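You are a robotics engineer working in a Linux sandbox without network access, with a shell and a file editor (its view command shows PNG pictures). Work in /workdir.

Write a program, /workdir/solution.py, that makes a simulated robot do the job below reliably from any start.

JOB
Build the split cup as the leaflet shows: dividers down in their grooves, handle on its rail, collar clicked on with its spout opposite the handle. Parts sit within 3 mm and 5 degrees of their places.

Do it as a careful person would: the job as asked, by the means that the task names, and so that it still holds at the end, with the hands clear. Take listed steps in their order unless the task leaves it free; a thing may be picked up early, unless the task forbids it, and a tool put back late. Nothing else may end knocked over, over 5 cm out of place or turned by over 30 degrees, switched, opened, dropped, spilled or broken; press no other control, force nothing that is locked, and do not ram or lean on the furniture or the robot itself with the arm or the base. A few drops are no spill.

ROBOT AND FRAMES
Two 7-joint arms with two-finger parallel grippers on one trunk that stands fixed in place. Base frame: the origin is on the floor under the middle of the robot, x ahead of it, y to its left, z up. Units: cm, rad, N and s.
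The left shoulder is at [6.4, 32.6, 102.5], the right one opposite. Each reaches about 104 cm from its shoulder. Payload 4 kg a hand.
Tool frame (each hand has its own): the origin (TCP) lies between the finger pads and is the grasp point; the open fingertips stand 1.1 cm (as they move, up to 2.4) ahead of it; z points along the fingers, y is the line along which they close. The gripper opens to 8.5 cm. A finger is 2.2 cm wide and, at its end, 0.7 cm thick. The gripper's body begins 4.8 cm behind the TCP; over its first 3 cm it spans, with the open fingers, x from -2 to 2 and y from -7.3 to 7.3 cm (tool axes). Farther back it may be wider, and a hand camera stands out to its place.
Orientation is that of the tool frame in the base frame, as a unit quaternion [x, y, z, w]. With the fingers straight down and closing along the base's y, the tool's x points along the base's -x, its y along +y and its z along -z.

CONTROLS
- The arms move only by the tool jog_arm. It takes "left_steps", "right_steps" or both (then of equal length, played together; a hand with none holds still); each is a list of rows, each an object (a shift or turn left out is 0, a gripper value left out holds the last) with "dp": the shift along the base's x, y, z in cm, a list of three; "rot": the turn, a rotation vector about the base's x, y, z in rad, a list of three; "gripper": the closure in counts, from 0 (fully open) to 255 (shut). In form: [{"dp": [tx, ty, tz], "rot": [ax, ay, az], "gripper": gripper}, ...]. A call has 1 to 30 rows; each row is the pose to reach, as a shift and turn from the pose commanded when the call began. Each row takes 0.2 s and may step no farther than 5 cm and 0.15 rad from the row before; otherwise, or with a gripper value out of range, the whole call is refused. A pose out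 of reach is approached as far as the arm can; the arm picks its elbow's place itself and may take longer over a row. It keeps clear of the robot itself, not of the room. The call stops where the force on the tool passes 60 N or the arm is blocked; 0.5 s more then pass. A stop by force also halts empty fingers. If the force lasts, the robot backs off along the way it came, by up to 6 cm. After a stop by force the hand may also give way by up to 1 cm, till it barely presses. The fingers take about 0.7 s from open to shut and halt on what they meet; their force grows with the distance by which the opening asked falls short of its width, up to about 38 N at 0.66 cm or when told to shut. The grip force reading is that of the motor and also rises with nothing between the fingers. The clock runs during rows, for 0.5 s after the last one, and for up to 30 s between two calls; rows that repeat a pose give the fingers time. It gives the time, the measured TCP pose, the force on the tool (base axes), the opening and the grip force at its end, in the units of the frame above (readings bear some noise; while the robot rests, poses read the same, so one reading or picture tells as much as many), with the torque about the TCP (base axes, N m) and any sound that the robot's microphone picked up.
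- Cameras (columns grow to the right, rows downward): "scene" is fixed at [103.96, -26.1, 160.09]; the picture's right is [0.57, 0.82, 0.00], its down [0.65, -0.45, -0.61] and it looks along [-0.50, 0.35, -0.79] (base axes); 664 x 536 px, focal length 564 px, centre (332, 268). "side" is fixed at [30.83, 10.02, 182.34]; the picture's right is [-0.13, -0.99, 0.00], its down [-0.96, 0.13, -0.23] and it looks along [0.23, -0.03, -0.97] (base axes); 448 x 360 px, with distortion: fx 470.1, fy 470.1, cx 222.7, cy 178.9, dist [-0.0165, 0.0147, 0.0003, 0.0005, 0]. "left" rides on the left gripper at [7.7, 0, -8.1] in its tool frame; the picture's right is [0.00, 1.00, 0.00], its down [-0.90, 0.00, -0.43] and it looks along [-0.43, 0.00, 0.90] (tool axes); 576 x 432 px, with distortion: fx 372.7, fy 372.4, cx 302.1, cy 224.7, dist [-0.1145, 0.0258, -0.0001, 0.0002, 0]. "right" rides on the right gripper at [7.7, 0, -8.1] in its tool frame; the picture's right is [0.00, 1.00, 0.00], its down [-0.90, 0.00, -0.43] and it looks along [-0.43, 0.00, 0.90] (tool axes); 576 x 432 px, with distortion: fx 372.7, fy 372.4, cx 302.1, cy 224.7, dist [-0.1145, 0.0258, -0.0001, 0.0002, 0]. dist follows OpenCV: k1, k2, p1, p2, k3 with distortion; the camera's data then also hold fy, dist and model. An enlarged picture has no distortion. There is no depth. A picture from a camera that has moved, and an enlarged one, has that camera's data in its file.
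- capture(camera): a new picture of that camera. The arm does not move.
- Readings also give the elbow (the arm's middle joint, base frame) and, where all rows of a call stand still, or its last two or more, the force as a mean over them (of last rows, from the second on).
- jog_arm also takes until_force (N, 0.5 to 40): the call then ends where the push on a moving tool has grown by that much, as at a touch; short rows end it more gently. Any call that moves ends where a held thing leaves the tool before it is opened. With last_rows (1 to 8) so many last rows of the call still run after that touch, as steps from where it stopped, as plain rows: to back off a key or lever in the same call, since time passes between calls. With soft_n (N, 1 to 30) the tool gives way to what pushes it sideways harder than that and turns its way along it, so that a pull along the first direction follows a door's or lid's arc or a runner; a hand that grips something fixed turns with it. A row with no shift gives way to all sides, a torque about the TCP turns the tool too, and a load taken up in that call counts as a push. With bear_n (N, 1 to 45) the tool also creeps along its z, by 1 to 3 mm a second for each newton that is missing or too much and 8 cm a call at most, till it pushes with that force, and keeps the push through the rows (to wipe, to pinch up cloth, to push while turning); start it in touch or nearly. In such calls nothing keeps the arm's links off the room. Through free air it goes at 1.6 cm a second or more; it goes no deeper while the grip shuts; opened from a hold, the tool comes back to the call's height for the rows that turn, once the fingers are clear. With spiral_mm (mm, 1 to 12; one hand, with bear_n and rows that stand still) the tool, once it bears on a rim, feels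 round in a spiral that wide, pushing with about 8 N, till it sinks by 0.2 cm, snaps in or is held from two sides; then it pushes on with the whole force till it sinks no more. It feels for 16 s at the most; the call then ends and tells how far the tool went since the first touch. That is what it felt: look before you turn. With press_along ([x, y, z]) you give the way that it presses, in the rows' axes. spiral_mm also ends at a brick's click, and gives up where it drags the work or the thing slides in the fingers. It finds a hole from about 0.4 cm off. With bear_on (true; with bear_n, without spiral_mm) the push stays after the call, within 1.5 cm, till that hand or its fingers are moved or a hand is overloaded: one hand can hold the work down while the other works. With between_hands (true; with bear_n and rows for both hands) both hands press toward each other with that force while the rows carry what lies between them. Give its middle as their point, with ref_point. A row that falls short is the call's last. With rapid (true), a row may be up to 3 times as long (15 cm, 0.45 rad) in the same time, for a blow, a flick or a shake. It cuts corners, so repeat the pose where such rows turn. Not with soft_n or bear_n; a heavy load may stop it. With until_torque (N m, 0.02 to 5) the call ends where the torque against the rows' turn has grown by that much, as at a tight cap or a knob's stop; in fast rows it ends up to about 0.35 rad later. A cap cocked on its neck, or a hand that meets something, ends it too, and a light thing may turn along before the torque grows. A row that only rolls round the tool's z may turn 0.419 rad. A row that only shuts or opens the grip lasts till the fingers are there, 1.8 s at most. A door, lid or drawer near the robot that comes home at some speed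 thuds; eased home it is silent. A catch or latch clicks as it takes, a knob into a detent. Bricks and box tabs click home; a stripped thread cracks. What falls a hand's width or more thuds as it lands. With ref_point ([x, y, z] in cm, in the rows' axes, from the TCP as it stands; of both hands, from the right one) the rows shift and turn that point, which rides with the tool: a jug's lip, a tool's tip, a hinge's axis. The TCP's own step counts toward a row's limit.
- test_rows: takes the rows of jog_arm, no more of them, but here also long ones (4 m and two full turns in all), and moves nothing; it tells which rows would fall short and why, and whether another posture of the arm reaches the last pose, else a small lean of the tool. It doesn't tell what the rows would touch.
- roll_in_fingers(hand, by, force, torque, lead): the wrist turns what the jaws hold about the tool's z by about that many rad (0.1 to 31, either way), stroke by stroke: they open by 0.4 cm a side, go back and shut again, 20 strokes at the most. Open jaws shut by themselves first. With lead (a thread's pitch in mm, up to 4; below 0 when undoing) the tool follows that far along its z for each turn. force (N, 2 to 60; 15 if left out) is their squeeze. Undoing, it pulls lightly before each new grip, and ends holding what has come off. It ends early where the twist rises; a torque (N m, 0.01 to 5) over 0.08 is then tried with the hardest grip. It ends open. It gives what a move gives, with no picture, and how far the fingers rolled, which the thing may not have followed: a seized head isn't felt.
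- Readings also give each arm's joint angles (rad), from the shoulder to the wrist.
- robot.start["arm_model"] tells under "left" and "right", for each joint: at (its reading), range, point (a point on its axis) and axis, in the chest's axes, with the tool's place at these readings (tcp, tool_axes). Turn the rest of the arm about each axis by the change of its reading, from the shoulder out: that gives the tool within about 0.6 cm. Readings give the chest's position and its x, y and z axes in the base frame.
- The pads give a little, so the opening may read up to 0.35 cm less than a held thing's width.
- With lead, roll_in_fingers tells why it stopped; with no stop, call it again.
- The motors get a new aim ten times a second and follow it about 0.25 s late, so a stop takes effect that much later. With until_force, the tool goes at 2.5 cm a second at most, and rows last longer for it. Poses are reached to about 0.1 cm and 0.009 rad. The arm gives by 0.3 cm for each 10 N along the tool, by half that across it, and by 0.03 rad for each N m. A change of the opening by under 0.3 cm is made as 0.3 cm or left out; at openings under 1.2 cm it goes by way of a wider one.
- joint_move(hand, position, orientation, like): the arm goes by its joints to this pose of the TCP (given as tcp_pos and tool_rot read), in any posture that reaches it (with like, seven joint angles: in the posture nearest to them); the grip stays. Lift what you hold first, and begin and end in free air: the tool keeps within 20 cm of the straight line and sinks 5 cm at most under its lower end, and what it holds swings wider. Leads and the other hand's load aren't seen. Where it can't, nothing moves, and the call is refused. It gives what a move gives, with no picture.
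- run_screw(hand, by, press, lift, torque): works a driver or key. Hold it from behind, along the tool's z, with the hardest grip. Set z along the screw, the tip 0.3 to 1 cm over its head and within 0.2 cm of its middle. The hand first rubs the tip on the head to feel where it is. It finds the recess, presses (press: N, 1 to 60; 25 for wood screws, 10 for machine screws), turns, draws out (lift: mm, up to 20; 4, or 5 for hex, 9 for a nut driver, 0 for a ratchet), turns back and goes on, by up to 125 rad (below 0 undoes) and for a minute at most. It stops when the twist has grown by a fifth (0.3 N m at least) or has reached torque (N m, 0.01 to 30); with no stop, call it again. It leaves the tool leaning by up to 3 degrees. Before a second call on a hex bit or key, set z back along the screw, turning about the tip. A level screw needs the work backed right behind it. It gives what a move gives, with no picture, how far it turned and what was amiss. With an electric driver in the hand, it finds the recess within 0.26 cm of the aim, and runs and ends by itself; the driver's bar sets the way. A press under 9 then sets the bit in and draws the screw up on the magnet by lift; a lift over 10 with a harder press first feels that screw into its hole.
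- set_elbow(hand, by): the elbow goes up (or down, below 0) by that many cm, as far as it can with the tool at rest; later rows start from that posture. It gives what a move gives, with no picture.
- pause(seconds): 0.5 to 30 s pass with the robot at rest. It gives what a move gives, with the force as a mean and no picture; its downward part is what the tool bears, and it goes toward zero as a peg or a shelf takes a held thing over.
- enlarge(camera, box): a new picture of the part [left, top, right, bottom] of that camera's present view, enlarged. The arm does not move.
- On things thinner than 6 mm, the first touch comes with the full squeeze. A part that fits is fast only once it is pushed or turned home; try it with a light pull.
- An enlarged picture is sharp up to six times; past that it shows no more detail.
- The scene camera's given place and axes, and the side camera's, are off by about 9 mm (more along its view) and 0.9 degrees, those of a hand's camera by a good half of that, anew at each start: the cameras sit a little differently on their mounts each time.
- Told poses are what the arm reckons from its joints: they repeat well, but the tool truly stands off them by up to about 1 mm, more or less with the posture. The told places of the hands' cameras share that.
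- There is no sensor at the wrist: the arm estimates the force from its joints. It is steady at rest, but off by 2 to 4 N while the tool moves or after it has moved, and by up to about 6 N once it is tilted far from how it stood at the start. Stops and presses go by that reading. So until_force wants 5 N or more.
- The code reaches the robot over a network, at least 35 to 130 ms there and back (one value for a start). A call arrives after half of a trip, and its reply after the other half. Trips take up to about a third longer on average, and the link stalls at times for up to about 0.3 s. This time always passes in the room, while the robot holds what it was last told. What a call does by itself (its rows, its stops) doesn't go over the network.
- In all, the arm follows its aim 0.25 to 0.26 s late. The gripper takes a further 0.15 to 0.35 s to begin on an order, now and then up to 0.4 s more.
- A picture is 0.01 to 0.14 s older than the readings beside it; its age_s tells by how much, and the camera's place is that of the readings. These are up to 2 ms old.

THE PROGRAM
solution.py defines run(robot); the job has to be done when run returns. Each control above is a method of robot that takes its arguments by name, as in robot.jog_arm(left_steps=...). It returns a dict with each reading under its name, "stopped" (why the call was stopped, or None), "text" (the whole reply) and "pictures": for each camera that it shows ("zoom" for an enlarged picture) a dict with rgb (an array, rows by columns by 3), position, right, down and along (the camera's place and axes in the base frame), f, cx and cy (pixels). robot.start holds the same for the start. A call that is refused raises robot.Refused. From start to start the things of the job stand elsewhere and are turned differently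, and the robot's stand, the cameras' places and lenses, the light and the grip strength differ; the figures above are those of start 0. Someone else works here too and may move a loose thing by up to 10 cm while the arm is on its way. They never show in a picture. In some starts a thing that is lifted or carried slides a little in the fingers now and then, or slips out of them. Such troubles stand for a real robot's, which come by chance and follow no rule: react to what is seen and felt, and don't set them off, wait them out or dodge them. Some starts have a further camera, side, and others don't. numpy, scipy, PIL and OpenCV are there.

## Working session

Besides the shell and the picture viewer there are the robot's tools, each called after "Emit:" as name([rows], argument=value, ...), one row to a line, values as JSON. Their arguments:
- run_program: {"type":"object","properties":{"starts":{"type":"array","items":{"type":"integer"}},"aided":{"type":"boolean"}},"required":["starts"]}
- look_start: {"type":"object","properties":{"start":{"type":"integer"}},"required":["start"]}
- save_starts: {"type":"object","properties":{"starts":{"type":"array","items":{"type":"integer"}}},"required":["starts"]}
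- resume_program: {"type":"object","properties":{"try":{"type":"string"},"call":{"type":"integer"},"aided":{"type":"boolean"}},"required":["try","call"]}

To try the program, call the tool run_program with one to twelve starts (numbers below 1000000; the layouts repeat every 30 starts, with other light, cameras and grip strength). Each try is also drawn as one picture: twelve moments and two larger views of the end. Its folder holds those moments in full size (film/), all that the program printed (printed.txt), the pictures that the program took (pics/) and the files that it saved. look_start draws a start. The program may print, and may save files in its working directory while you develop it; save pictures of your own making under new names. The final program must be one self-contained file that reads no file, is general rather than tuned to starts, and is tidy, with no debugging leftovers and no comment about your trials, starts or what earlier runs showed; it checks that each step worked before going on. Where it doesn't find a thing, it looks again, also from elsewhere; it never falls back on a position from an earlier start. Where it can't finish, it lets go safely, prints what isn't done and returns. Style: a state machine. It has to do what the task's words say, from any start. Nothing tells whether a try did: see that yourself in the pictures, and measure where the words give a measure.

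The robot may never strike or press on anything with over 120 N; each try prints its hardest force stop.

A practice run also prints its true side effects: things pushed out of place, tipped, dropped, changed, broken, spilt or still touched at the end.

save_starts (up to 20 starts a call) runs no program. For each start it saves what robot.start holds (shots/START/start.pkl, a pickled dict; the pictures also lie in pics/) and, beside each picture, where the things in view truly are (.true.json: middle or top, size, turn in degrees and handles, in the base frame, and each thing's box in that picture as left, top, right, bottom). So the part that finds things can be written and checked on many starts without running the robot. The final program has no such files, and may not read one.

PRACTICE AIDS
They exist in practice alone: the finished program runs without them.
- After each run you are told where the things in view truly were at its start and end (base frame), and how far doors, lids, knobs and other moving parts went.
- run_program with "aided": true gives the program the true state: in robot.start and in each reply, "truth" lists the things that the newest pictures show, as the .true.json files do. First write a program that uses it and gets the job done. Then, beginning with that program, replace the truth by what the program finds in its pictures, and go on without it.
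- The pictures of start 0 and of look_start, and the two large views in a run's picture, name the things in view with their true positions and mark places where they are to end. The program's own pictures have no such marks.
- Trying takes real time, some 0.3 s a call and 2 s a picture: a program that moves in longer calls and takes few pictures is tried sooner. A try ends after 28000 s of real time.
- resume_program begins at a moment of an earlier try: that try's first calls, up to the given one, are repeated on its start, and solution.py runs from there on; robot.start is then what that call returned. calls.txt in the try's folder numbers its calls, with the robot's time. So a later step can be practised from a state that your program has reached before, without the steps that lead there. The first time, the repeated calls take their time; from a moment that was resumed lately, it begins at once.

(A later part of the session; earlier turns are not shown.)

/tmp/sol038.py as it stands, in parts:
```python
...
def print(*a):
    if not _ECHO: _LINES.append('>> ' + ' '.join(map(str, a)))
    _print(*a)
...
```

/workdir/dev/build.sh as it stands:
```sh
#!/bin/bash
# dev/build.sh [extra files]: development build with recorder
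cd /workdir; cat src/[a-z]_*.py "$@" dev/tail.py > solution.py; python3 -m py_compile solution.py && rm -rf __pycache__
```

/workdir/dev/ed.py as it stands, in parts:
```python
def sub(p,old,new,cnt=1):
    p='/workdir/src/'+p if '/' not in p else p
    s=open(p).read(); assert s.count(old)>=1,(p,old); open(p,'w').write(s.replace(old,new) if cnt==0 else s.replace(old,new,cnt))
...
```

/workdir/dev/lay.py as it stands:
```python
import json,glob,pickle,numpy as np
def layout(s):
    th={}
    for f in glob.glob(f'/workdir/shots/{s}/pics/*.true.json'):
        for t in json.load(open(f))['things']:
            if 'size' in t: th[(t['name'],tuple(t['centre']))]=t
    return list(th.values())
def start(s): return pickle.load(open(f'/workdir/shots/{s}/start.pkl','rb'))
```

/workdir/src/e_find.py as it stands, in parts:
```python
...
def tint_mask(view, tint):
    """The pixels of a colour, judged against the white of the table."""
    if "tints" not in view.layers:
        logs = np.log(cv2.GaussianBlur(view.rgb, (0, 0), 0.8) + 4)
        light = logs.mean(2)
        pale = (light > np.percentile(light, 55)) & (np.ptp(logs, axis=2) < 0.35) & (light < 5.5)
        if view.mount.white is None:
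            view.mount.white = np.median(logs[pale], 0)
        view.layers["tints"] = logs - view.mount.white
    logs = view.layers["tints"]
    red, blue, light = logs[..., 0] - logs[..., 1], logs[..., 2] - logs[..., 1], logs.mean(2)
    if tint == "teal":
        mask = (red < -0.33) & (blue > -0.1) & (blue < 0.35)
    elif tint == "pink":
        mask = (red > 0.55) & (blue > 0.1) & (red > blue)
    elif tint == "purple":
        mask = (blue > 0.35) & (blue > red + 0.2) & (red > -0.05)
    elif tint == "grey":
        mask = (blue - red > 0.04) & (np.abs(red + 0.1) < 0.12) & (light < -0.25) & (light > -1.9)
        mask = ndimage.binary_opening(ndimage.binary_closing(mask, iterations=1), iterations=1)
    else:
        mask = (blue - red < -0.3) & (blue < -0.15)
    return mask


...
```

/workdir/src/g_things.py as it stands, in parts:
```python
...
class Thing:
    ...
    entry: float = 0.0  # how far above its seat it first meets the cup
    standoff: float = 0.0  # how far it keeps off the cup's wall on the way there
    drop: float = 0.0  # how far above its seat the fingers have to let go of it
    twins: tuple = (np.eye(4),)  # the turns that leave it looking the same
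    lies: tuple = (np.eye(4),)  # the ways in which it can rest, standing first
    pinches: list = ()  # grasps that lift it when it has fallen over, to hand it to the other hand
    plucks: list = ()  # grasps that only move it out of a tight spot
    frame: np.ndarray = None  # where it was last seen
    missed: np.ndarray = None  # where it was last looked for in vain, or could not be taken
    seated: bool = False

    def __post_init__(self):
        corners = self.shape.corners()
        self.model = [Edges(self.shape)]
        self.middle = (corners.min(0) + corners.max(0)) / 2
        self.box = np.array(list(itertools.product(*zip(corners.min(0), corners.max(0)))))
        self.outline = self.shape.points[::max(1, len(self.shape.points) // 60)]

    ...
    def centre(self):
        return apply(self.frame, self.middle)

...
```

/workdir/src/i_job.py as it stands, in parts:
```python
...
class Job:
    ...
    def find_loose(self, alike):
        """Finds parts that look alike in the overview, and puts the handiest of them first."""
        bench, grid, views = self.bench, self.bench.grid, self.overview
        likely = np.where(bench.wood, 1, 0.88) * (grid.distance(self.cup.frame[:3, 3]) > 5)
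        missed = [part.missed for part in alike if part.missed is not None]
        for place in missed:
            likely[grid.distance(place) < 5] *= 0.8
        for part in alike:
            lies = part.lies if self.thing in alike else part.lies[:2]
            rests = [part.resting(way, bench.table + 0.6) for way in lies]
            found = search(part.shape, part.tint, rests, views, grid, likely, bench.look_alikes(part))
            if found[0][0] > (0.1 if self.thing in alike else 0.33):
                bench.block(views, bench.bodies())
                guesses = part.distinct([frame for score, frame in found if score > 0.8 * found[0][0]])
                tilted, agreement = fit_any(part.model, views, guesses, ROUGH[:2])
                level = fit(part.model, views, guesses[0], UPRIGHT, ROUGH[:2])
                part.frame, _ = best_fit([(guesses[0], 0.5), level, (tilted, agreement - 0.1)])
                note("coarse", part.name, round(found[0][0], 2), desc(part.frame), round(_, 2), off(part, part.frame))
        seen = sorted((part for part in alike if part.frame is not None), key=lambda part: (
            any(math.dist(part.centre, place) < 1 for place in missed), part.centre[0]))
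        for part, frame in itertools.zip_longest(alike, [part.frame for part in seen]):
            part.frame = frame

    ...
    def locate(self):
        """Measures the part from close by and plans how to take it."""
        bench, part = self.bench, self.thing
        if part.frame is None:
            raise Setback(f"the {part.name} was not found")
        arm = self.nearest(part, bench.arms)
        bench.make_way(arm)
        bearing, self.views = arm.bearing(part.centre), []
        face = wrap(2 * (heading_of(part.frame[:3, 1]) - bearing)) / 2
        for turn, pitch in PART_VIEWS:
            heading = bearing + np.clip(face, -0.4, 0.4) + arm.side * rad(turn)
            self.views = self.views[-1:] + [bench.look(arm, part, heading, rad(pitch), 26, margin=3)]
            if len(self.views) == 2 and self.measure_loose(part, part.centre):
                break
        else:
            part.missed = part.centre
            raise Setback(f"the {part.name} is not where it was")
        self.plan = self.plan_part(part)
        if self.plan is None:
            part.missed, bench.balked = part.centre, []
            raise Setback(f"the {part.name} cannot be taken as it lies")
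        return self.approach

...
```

View /tmp/m.png

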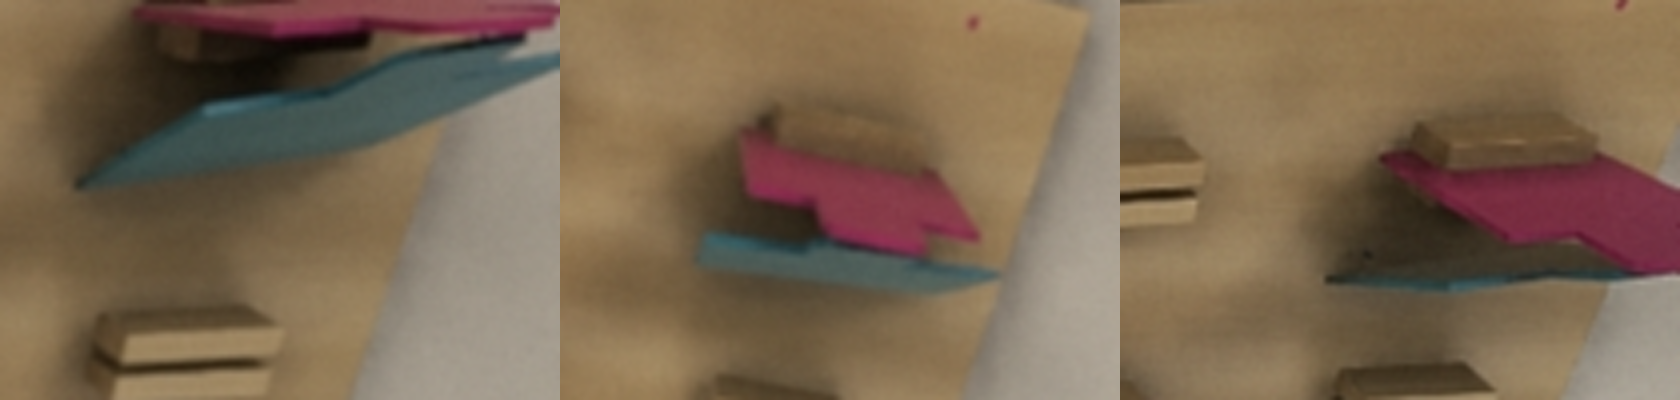

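```bash
cd /workdir/dev && python3 - <<'E'
from ed import *
sub('e_find.py','''        mask = (red < -0.33) & (blue > -0.1) & (blue < 0.35)
''','''        faint = (red < -0.19) & (blue > -0.1) & (blue < 0.35)  # a face seen at a slant mirrors the table
        mask = ndimage.binary_propagation(faint & (red < -0.33), mask=faint)
''')
sub('g_things.py','''    missed: np.ndarray = None  # where it was last looked for in vain, or could not be taken
''','''    missed: tuple = ()  # where it was looked for in vain, or could not be taken
''')
sub('i_job.py','''        missed = [part.missed for part in alike if part.missed is not None]
''','''        missed = [place for part in alike for place in part.missed]
''')
sub('i_job.py','''            any(math.dist(part.centre, place) < 1 for place in missed), part.centre[0]))''','''            sum(math.dist(part.centre, place) < 1 for place in missed), part.centre[0]))''')
sub('i_job.py','''            part.missed = part.centre
''','''            part.missed += (part.centre,)
''')
sub('i_job.py','''            part.missed, bench.balked = part.centre, []
''','''            part.missed, bench.balked = (*part.missed, part.centre), []
''')
E
time python3 resurvey.py 0 048_start24; cat reall.sh; sed -n 1,40p surv.py
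```

```text
048_start24 144 pink0    0.2/0   | teal90   7.8/65  | teal0    0.2/0   | pink0    0.1/0      [(.71 .82) (.36 .5) (.7 .84) (.69 .81) (.69 .83) (.7 .68)] 11
048_start24 240 pink2    0.1/1   | teal21   0.4/0   | pink0    0.2/0      [(.37 .76) (.71 .82) (.66 .73) (.7 .82) (.73 .66)] 10
#!/bin/bash
# dev/reall.sh PREFIX OUTDIR: replays all tries of a run against src
mkdir -p $2; cd /workdir
ls -d runs/$1* | xargs -n1 basename | OMP_NUM_THREADS=1 OPENBLAS_NUM_THREADS=1 xargs -P2 -I{} sh -c "python3 dev/replay.py {} ${3:-9999} $4 > $2/{}.txt 2>&1"
from lib import *
from replay import Replay
def truth_frame(t):
    c=np.array(t['centre'],float); y=rad(t['yaw']); n=t['name']
    if 'cup' in n and 'white' in n: return pose(c-0.55*toward(y)-UP*4.25,(0,0,y))
    if 'divider' in n: return pose(c-UP*5.28,(0,0,y))
    if 'handle' in n: return pose(c,(0,0,y))@spin(x=rad(t['tilt']))@shift(-1.65,0,-2.5)
    if 'collar' in n: return pose(c,(0,0,y+math.pi))@shift(-0.95,0,-1.27)
import json
from PIL import Image
from lay import layout
def survey(run):
    views=[]; mounts=[Mount(),Mount()]
    for i,f in enumerate(sorted(glob.glob(f'/workdir/runs/{run}/pics/*zoom.png'))[:6]):
        p=json.load(open(f[:-3]+'json')); p['rgb']=np.array(Image.open(f).convert('RGB'))
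        v=View(p,mounts[i//3])
        t2c=pose((7.7,0,-8.1),rotvec(np.array([[0,1,0],[-.9022,0,-.4313],[-.4313,0,.9022]]).T))
        v.blockers=[(hand_shape(8.52),v.told@inverse(t2c))]; views.append(v)
    return views,layout(int(run.split('start')[1])%30)
RUNS=[r.split('/')[-1] for r in sorted(glob.glob('/workdir/runs/010_*'))]
SH={'wide teal divider':divider_shape('teal'),'narrow pink divider':divider_shape('pink'),'purple cup handle':handle_shape(),'grey spout collar':collar_shape(),'white split cup':cup_shape()}
real	0m16.247s
user	0m24.385s
sys	0m0.227s
```

```bash
cd /workdir/dev && grep -n "SRC" replay.py; export OMP_NUM_THREADS=1 OPENBLAS_NUM_THREADS=1; R=$(ls -d ../runs/0[34]* | xargs -n1 basename); (SRC=/workdir/bak/src_p python3 resurvey.py 0 $R > /tmp/rs_old.txt 2>&1 &) ; python3 resurvey.py 0 $R > /tmp/rs_new.txt 2>&1; sleep 10; wc -l /tmp/rs_*.txt
```

```text
36:    for f in sorted(glob.glob(os.environ.get('SRC','/workdir/src')+'/[a-z]_*.py'))+list(extra)+['/workdir/dev/tail.py']: exec(compile(open(f).read(),f,'exec'),G)
Still running in the background as job /tmp/bash_jobs.1000/65ba44037d44 (pid 9677).
```

```bash
cd /workdir/dev && wc -l /tmp/rs_*.txt; python3 - <<'E'
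import re
def rd(f):
    o={}
    for l in open(f):
        m=re.match(r'(\S+ \d+) (.*?)\s+\[',l)
        if m: o[m[1]]=(m[2],l)
    return o
a,b=rd('/tmp/rs_old.txt'),rd('/tmp/rs_new.txt')
for k in a:
    if k in b:
        da=[float(x) for x in re.findall(r'([\d.]+)/',a[k][0])]; db=[float(x) for x in re.findall(r'([\d.]+)/',b[k][0])]
        if max(abs(x-y) for x,y in zip(da,db))>0.5: print(k,'\n   ',a[k][0],'\n   ',b[k][0])
E
```

```text
  106 /tmp/rs_new.txt
   23 /tmp/rs_new0.txt
   32 /tmp/rs_new1.txt
  106 /tmp/rs_old.txt
   23 /tmp/rs_old0.txt
   32 /tmp/rs_old1.txt
  322 total
040_start67 180 
    pink2    0.4/2   | teal19   1.9/6   | pink0    0.2/0 
    pink2    0.4/2   | teal19   1.0/6   | pink0    0.2/0
047_start15 137 
    pink0    0.1/0   | teal103  8.4/78  | teal0    0.1/0   | pink0    0.2/0 
    pink0    0.1/0   | teal103  9.0/78  | teal0    0.1/0   | pink0    0.2/0
048_start24 144 
    pink0    0.2/0   | teal90   5.5/90  | teal0    0.2/0   | pink0    0.1/0 
    pink0    0.2/0   | teal90   7.8/65  | teal0    0.2/0   | pink0    0.1/0
048_start24 240 
    pink2    0.1/1   | teal21  30.0/4   | pink0    0.2/0 
    pink2    0.1/1   | teal21   0.4/0   | pink0    0.2/0
```

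```bash
cd /workdir && rm -rf bak/src_p && cp -r src bak/src_p && dev/build.sh dev/inject_div.py && cd dev && timeout 500 python3 world.py 2>&1 | grep -c NONE
```

```text
3
```

Emit:
run_program(starts=[21,29,24,14,0,1,2,4], aided=true)

```text
start 21: the program ran to its end; ended at 833 s after 520 calls; force stops 0; side effects: none; picture: runs/049_start21/film.png
truly, at the start (base frame, cm): white split cup middle [71.2, 4.9, 80.2], turned -123.0 degrees; narrow pink divider middle [68.2, 35.3, 82.2], turned -90.0 degrees; wide teal divider middle [68.2, 23.7, 82.2], turned -90.0 degrees; wide teal divider middle [76.7, 35.3, 82.2], turned -90.0 degrees; narrow pink divider middle [76.7, 23.7, 82.2], turned -90.0 degrees; purple cup handle middle [64.4, -7.2, 79.4], turned -118.0 degrees; grey spout collar middle [72.6, -24.0, 78.2], turned -90.0 degrees; cup parts board middle [70.9, -17.4, 76.4], turned -85.0 degrees
truly, at the end (base frame, cm): white split cup middle [67.0, 6.7, 80.2], turned -114.0 degrees; narrow pink divider middle [69.6, 6.2, 81.7], turned -114.0 degrees; wide teal divider middle [68.0, 6.9, 81.7], turned 66.0 degrees; wide teal divider middle [66.4, 7.6, 81.7], turned -114.0 degrees; narrow pink divider middle [64.9, 8.3, 81.7], turned -114.0 degrees; purple cup handle middle [64.5, 1.1, 79.9], turned -114.0 degrees; grey spout collar middle [67.6, 8.1, 84.6], turned -116.0 degrees
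truly, parts that move: kitchen scale tare button slides from 0 (shut) to 2 (open) mm: -0 at the start, -0 to -0 on the way, -0 at the end; spinner switch turns from -12 (shut) to 12 (open) degrees: -12 at the start, -12 to -12 on the way, -12 at the end
setback in approach: the cup has been moved
setback in align: the teal divider has slipped out of the fingers
the split cup is built
cpu 137

start 29: the program ran to its end; ended at 792 s after 501 calls; force stops 0; side effects: none; picture: runs/049_start29/film.png
truly, at the start (base frame, cm): white split cup middle [72.1, 4.0, 80.2], turned -78.0 degrees; narrow pink divider middle [66.5, 32.1, 82.2], turned -90.0 degrees; wide teal divider middle [66.4, 20.5, 82.2], turned -90.0 degrees; wide teal divider middle [75.0, 32.0, 82.2], turned -90.0 degrees; narrow pink divider middle [74.9, 20.4, 82.2], turned -90.0 degrees; purple cup handle middle [63.2, -20.5, 79.4], turned 76.0 degrees; grey spout collar middle [71.9, -33.0, 78.1], turned -164.0 degrees
truly, at the end (base frame, cm): white split cup middle [67.3, -0.1, 80.2], turned -115.0 degrees; narrow pink divider middle [69.8, -0.7, 81.7], turned -115.0 degrees; wide teal divider middle [68.4, 0.1, 81.7], turned -115.0 degrees; wide teal divider middle [66.7, 0.8, 81.7], turned -115.0 degrees; narrow pink divider middle [65.2, 1.6, 81.7], turned -115.0 degrees; purple cup handle middle [64.6, -5.6, 79.9], turned -115.0 degrees; grey spout collar middle [67.9, 1.3, 84.6], turned -115.0 degrees
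truly, parts that move: kitchen scale tare button slides from 0 (shut) to 2 (open) mm: -0 at the start, -0 to -0 on the way, -0 at the end; spinner switch turns from -12 (shut) to 12 (open) degrees: -12 at the start, -12 to -12 on the way, -12 at the end
setback in align: the pink divider has slipped out of the fingers
the split cup is built
cpu 115

start 24: the program ran to its end; ended at 728 s after 495 calls; force stops 0; side effects: none; picture: runs/049_start24/film.png
truly, at the start (base frame, cm): white split cup middle [57.1, 4.3, 80.2], turned -104.0 degrees; narrow pink divider middle [51.7, 30.8, 82.2], turned -87.0 degrees; wide teal divider middle [52.3, 19.2, 82.2], turned -87.0 degrees; wide teal divider middle [60.1, 31.3, 82.2], turned -87.0 degrees; narrow pink divider middle [60.8, 19.7, 82.2], turned -87.0 degrees; purple cup handle middle [64.5, -14.1, 79.4], turned -126.0 degrees; grey spout collar middle [50.0, -12.0, 78.1], turned 102.0 degrees; cup parts board middle [57.2, -20.5, 76.4], turned -90.0 degrees; divider stand middle [56.0, 25.2, 77.6], turned -87.0 degrees; split cup leaflet middle [77.5, 2.0, 89.5], turned -90.0 degrees
truly, at the end (base frame, cm): white split cup middle [55.4, 4.1, 80.2], turned -117.0 degrees; narrow pink divider middle [58.0, 3.5, 81.7], turned -117.0 degrees; wide teal divider middle [56.5, 4.1, 81.7], turned -117.0 degrees; wide teal divider middle [54.9, 5.1, 81.7], turned -117.0 degrees; narrow pink divider middle [53.4, 5.7, 81.7], turned -117.0 degrees; purple cup handle middle [52.6, -1.4, 79.9], turned -117.0 degrees; grey spout collar middle [56.1, 5.5, 84.6], turned -117.0 degrees; divider stand middle [55.9, 25.4, 77.6], turned -87.0 degrees
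setback in insert: the teal divider has slipped out of the fingers
setback in align: the pink divider has slipped out of the fingers
the split cup is built
cpu 128

start 14: the program ran to its end; ended at 704 s after 468 calls; force stops 0; side effects: none; picture: runs/049_start14/film.png
truly, at the start (base frame, cm): white split cup middle [59.3, 9.0, 80.2], turned -62.0 degrees; narrow pink divider middle [52.2, 38.8, 82.2], turned -89.0 degrees; wide teal divider middle [52.5, 27.2, 82.2], turned -89.0 degrees; wide teal divider middle [60.7, 39.0, 82.2], turned -89.0 degrees; narrow pink divider middle [61.0, 27.4, 82.2], turned -89.0 degrees; purple cup handle middle [60.4, -13.6, 79.4], turned 140.0 degrees; grey spout collar middle [50.8, -25.7, 77.9], turned 88.0 degrees; cup parts board middle [55.8, -13.0, 76.4], turned -90.0 degrees; divider stand middle [56.4, 33.1, 77.6], turned -89.0 degrees; split cup leaflet middle [77.5, 7.0, 89.5], turned -90.0 degrees
truly, at the end (base frame, cm): white split cup middle [54.8, 4.2, 80.2], turned -115.0 degrees; narrow pink divider middle [57.4, 3.7, 81.7], turned -115.0 degrees; wide teal divider middle [55.9, 4.3, 81.7], turned -115.0 degrees; wide teal divider middle [54.2, 5.2, 81.7], turned -115.0 degrees; narrow pink divider middle [52.7, 5.8, 81.7], turned -115.0 degrees; purple cup handle middle [52.2, -1.4, 79.9], turned -115.0 degrees; grey spout collar middle [55.4, 5.6, 84.6], turned -116.0 degrees; divider stand middle [56.3, 33.1, 77.6], turned -89.0 degrees
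truly, parts that move: kitchen scale tare button slides from 0 (shut) to 2 (open) mm: -0 at the start, -0 to -0 on the way, -0 at the end
setback in align: the pink divider has slipped out of the fingers
the split cup is built
cpu 111

start 0: the program ran to its end; ended at 2015 s after 1302 calls; force stops 0; side effects: none; picture: runs/049_start0/film.png
truly, at the start (base frame, cm): white split cup middle [65.1, 11.1, 80.2], turned -109.0 degrees; narrow pink divider middle [57.2, 42.4, 82.2], turned -90.0 degrees; wide teal divider middle [57.1, 30.8, 82.2], turned -90.0 degrees; wide teal divider middle [65.7, 42.4, 82.2], turned -90.0 degrees; narrow pink divider middle [65.6, 30.8, 82.2], turned -90.0 degrees; purple cup handle middle [55.7, -16.7, 79.4], turned -80.0 degrees; grey spout collar middle [67.2, -19.9, 78.2], turned -25.0 degrees; divider stand middle [61.1, 36.6, 77.6], turned -90.0 degrees; cup parts board middle [59.7, -12.1, 76.4], turned -89.0 degrees
truly, at the end (base frame, cm): white split cup middle [57.2, -0.2, 80.2], turned -135.0 degrees; narrow pink divider middle [59.5, -1.6, 81.7], turned -135.0 degrees; wide teal divider middle [58.3, -0.4, 81.7], turned -135.0 degrees; wide teal divider middle [56.9, 0.8, 81.7], turned -135.0 degrees; narrow pink divider middle [55.9, 2.1, 81.7], turned -135.0 degrees; purple cup handle middle [52.9, -4.5, 79.9], turned -135.0 degrees; grey spout collar middle [58.3, 0.9, 84.6], turned -135.0 degrees; divider stand middle [60.7, 35.0, 77.6], turned -88.0 degrees
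truly, parts that move: kitchen scale tare button slides from 0 (shut) to 2 (open) mm: -0 at the start, -0 to -0 on the way, -0 at the end
setback in align: the pink divider has slipped out of the fingers
setback in align: the cup has been moved
setback in insert: the pink divider did not enter
setback in insert: the pink divider did not enter
setback in locate: the pink divider cannot be taken as it lies
setback in locate: the pink divider is not where it was
setback in locate: the pink divider is not where it was
setback in pick: the fingers did not close on the pink divider
setback in locate: the pink divider is not where it was
setback in locate: the pink divider is not where it was
setback in pick: the pink divider has slipped out of the fingers
setback in align: the pink divider does not come to rest over its seat
setback in align: the pink divider has slipped out of the fingers
the split cup is built
cpu 723

start 1: the program ran to its end; ended at 746 s after 521 calls; force stops 0; side effects: none; picture: runs/049_start1/film.png
truly, at the start (base frame, cm): white split cup middle [62.2, 8.4, 80.2], turned 125.0 degrees; narrow pink divider middle [56.8, 37.5, 82.2], turned -87.0 degrees; wide teal divider middle [57.3, 25.9, 82.2], turned -87.0 degrees; wide teal divider middle [65.3, 37.9, 82.2], turned -87.0 degrees; narrow pink divider middle [65.8, 26.3, 82.2], turned -87.0 degrees; purple cup handle middle [67.8, -6.9, 79.4], turned -40.0 degrees; grey spout collar middle [63.2, -25.9, 78.2], turned 71.0 degrees; divider stand middle [61.0, 31.9, 77.6], turned -87.0 degrees; cup parts board middle [61.2, -17.3, 76.4], turned -89.0 degrees; split cup leaflet middle [82.5, 7.0, 89.5], turned -90.0 degrees
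truly, at the end (base frame, cm): white split cup middle [58.6, 3.7, 80.2], turned -116.0 degrees; narrow pink divider middle [61.2, 3.1, 81.7], turned -116.0 degrees; wide teal divider middle [59.7, 3.8, 81.7], turned -116.0 degrees; wide teal divider middle [58.0, 4.6, 81.7], turned -116.0 degrees; narrow pink divider middle [56.6, 5.4, 81.7], turned -116.0 degrees; purple cup handle middle [55.9, -1.8, 79.9], turned -116.0 degrees; grey spout collar middle [59.3, 5.1, 84.6], turned -117.0 degrees; divider stand middle [60.9, 31.8, 77.6], turned -87.0 degrees
setback in align: the pink divider has slipped out of the fingers
setback in pick: the pink divider has slipped out of the fingers
the split cup is built
cpu 142

start 2: the program ran to its end; ended at 1234 s after 738 calls; force stops 0; side effects: none; picture: runs/049_start2/film.png
truly, at the start (base frame, cm): white split cup middle [71.4, 17.1, 80.2], turned -87.0 degrees; narrow pink divider middle [61.6, 47.2, 82.2], turned -87.0 degrees; wide teal divider middle [62.3, 35.6, 82.2], turned -87.0 degrees; wide teal divider middle [70.1, 47.7, 82.2], turned -87.0 degrees; narrow pink divider middle [70.8, 36.1, 82.2], turned -87.0 degrees; purple cup handle middle [58.2, 4.8, 79.4], turned -134.0 degrees; grey spout collar middle [69.5, -14.0, 78.2], turned -88.0 degrees; divider stand middle [65.9, 41.6, 77.6], turned -87.0 degrees
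truly, at the end (base frame, cm): white split cup middle [64.2, 17.3, 80.2], turned -114.0 degrees; narrow pink divider middle [66.8, 16.7, 81.7], turned -114.0 degrees; wide teal divider middle [65.3, 17.4, 81.7], turned -114.0 degrees; wide teal divider middle [63.6, 18.2, 81.7], turned -114.0 degrees; narrow pink divider middle [62.1, 18.9, 81.7], turned -114.0 degrees; purple cup handle middle [61.6, 11.6, 79.9], turned -114.0 degrees; grey spout collar middle [64.8, 18.6, 84.6], turned -116.0 degrees; divider stand middle [65.9, 41.6, 77.6], turned -87.0 degrees
truly, parts that move: kitchen scale tare button slides from 0 (shut) to 2 (open) mm: -0 at the start, -0 to -0 on the way, -0 at the end
setback in align: the pink divider has slipped out of the fingers
setback in locate: the pink divider is not where it was
setback in locate: the pink divider cannot be taken as it lies
setback in locate: the pink divider is not where it was
setback in locate: the pink divider cannot be taken as it lies
setback in pick: the fingers did not close on the pink divider
the split cup is built
cpu 322

start 4: the program ran to its end; ended at 713 s after 472 calls; force stops 0; side effects: none; picture: runs/049_start4/film.png
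truly, at the start (base frame, cm): white split cup middle [64.5, 11.3, 80.2], turned -29.0 degrees; narrow pink divider middle [56.1, 39.6, 82.2], turned -86.0 degrees; wide teal divider middle [56.9, 28.0, 82.2], turned -86.0 degrees; wide teal divider middle [64.6, 40.2, 82.2], turned -86.0 degrees; narrow pink divider middle [65.4, 28.6, 82.2], turned -86.0 degrees; purple cup handle middle [60.0, -4.7, 79.4], turned 141.0 degrees; grey spout collar middle [64.0, -19.5, 78.2], turned 73.0 degrees; cup parts board middle [60.2, -10.2, 76.4], turned -89.0 degrees; divider stand middle [60.5, 34.1, 77.6], turned -86.0 degrees
truly, at the end (base frame, cm): white split cup middle [60.1, 9.8, 80.2], turned -113.0 degrees; narrow pink divider middle [62.7, 9.3, 81.7], turned -113.0 degrees; wide teal divider middle [59.5, 10.8, 81.7], turned 67.0 degrees; wide teal divider middle [61.2, 10.0, 81.7], turned -113.0 degrees; narrow pink divider middle [58.0, 11.3, 81.7], turned -113.0 degrees; purple cup handle middle [57.7, 4.2, 79.9], turned -113.0 degrees; grey spout collar middle [60.7, 11.2, 84.6], turned -113.0 degrees; divider stand middle [60.6, 34.1, 77.6], turned -86.0 degrees
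truly, parts that move: kitchen scale tare button slides from 0 (shut) to 2 (open) mm: -0 at the start, -0 to -0 on the way, -0 at the end
setback in align: the teal divider has slipped out of the fingers
the split cup is built
cpu 121
```

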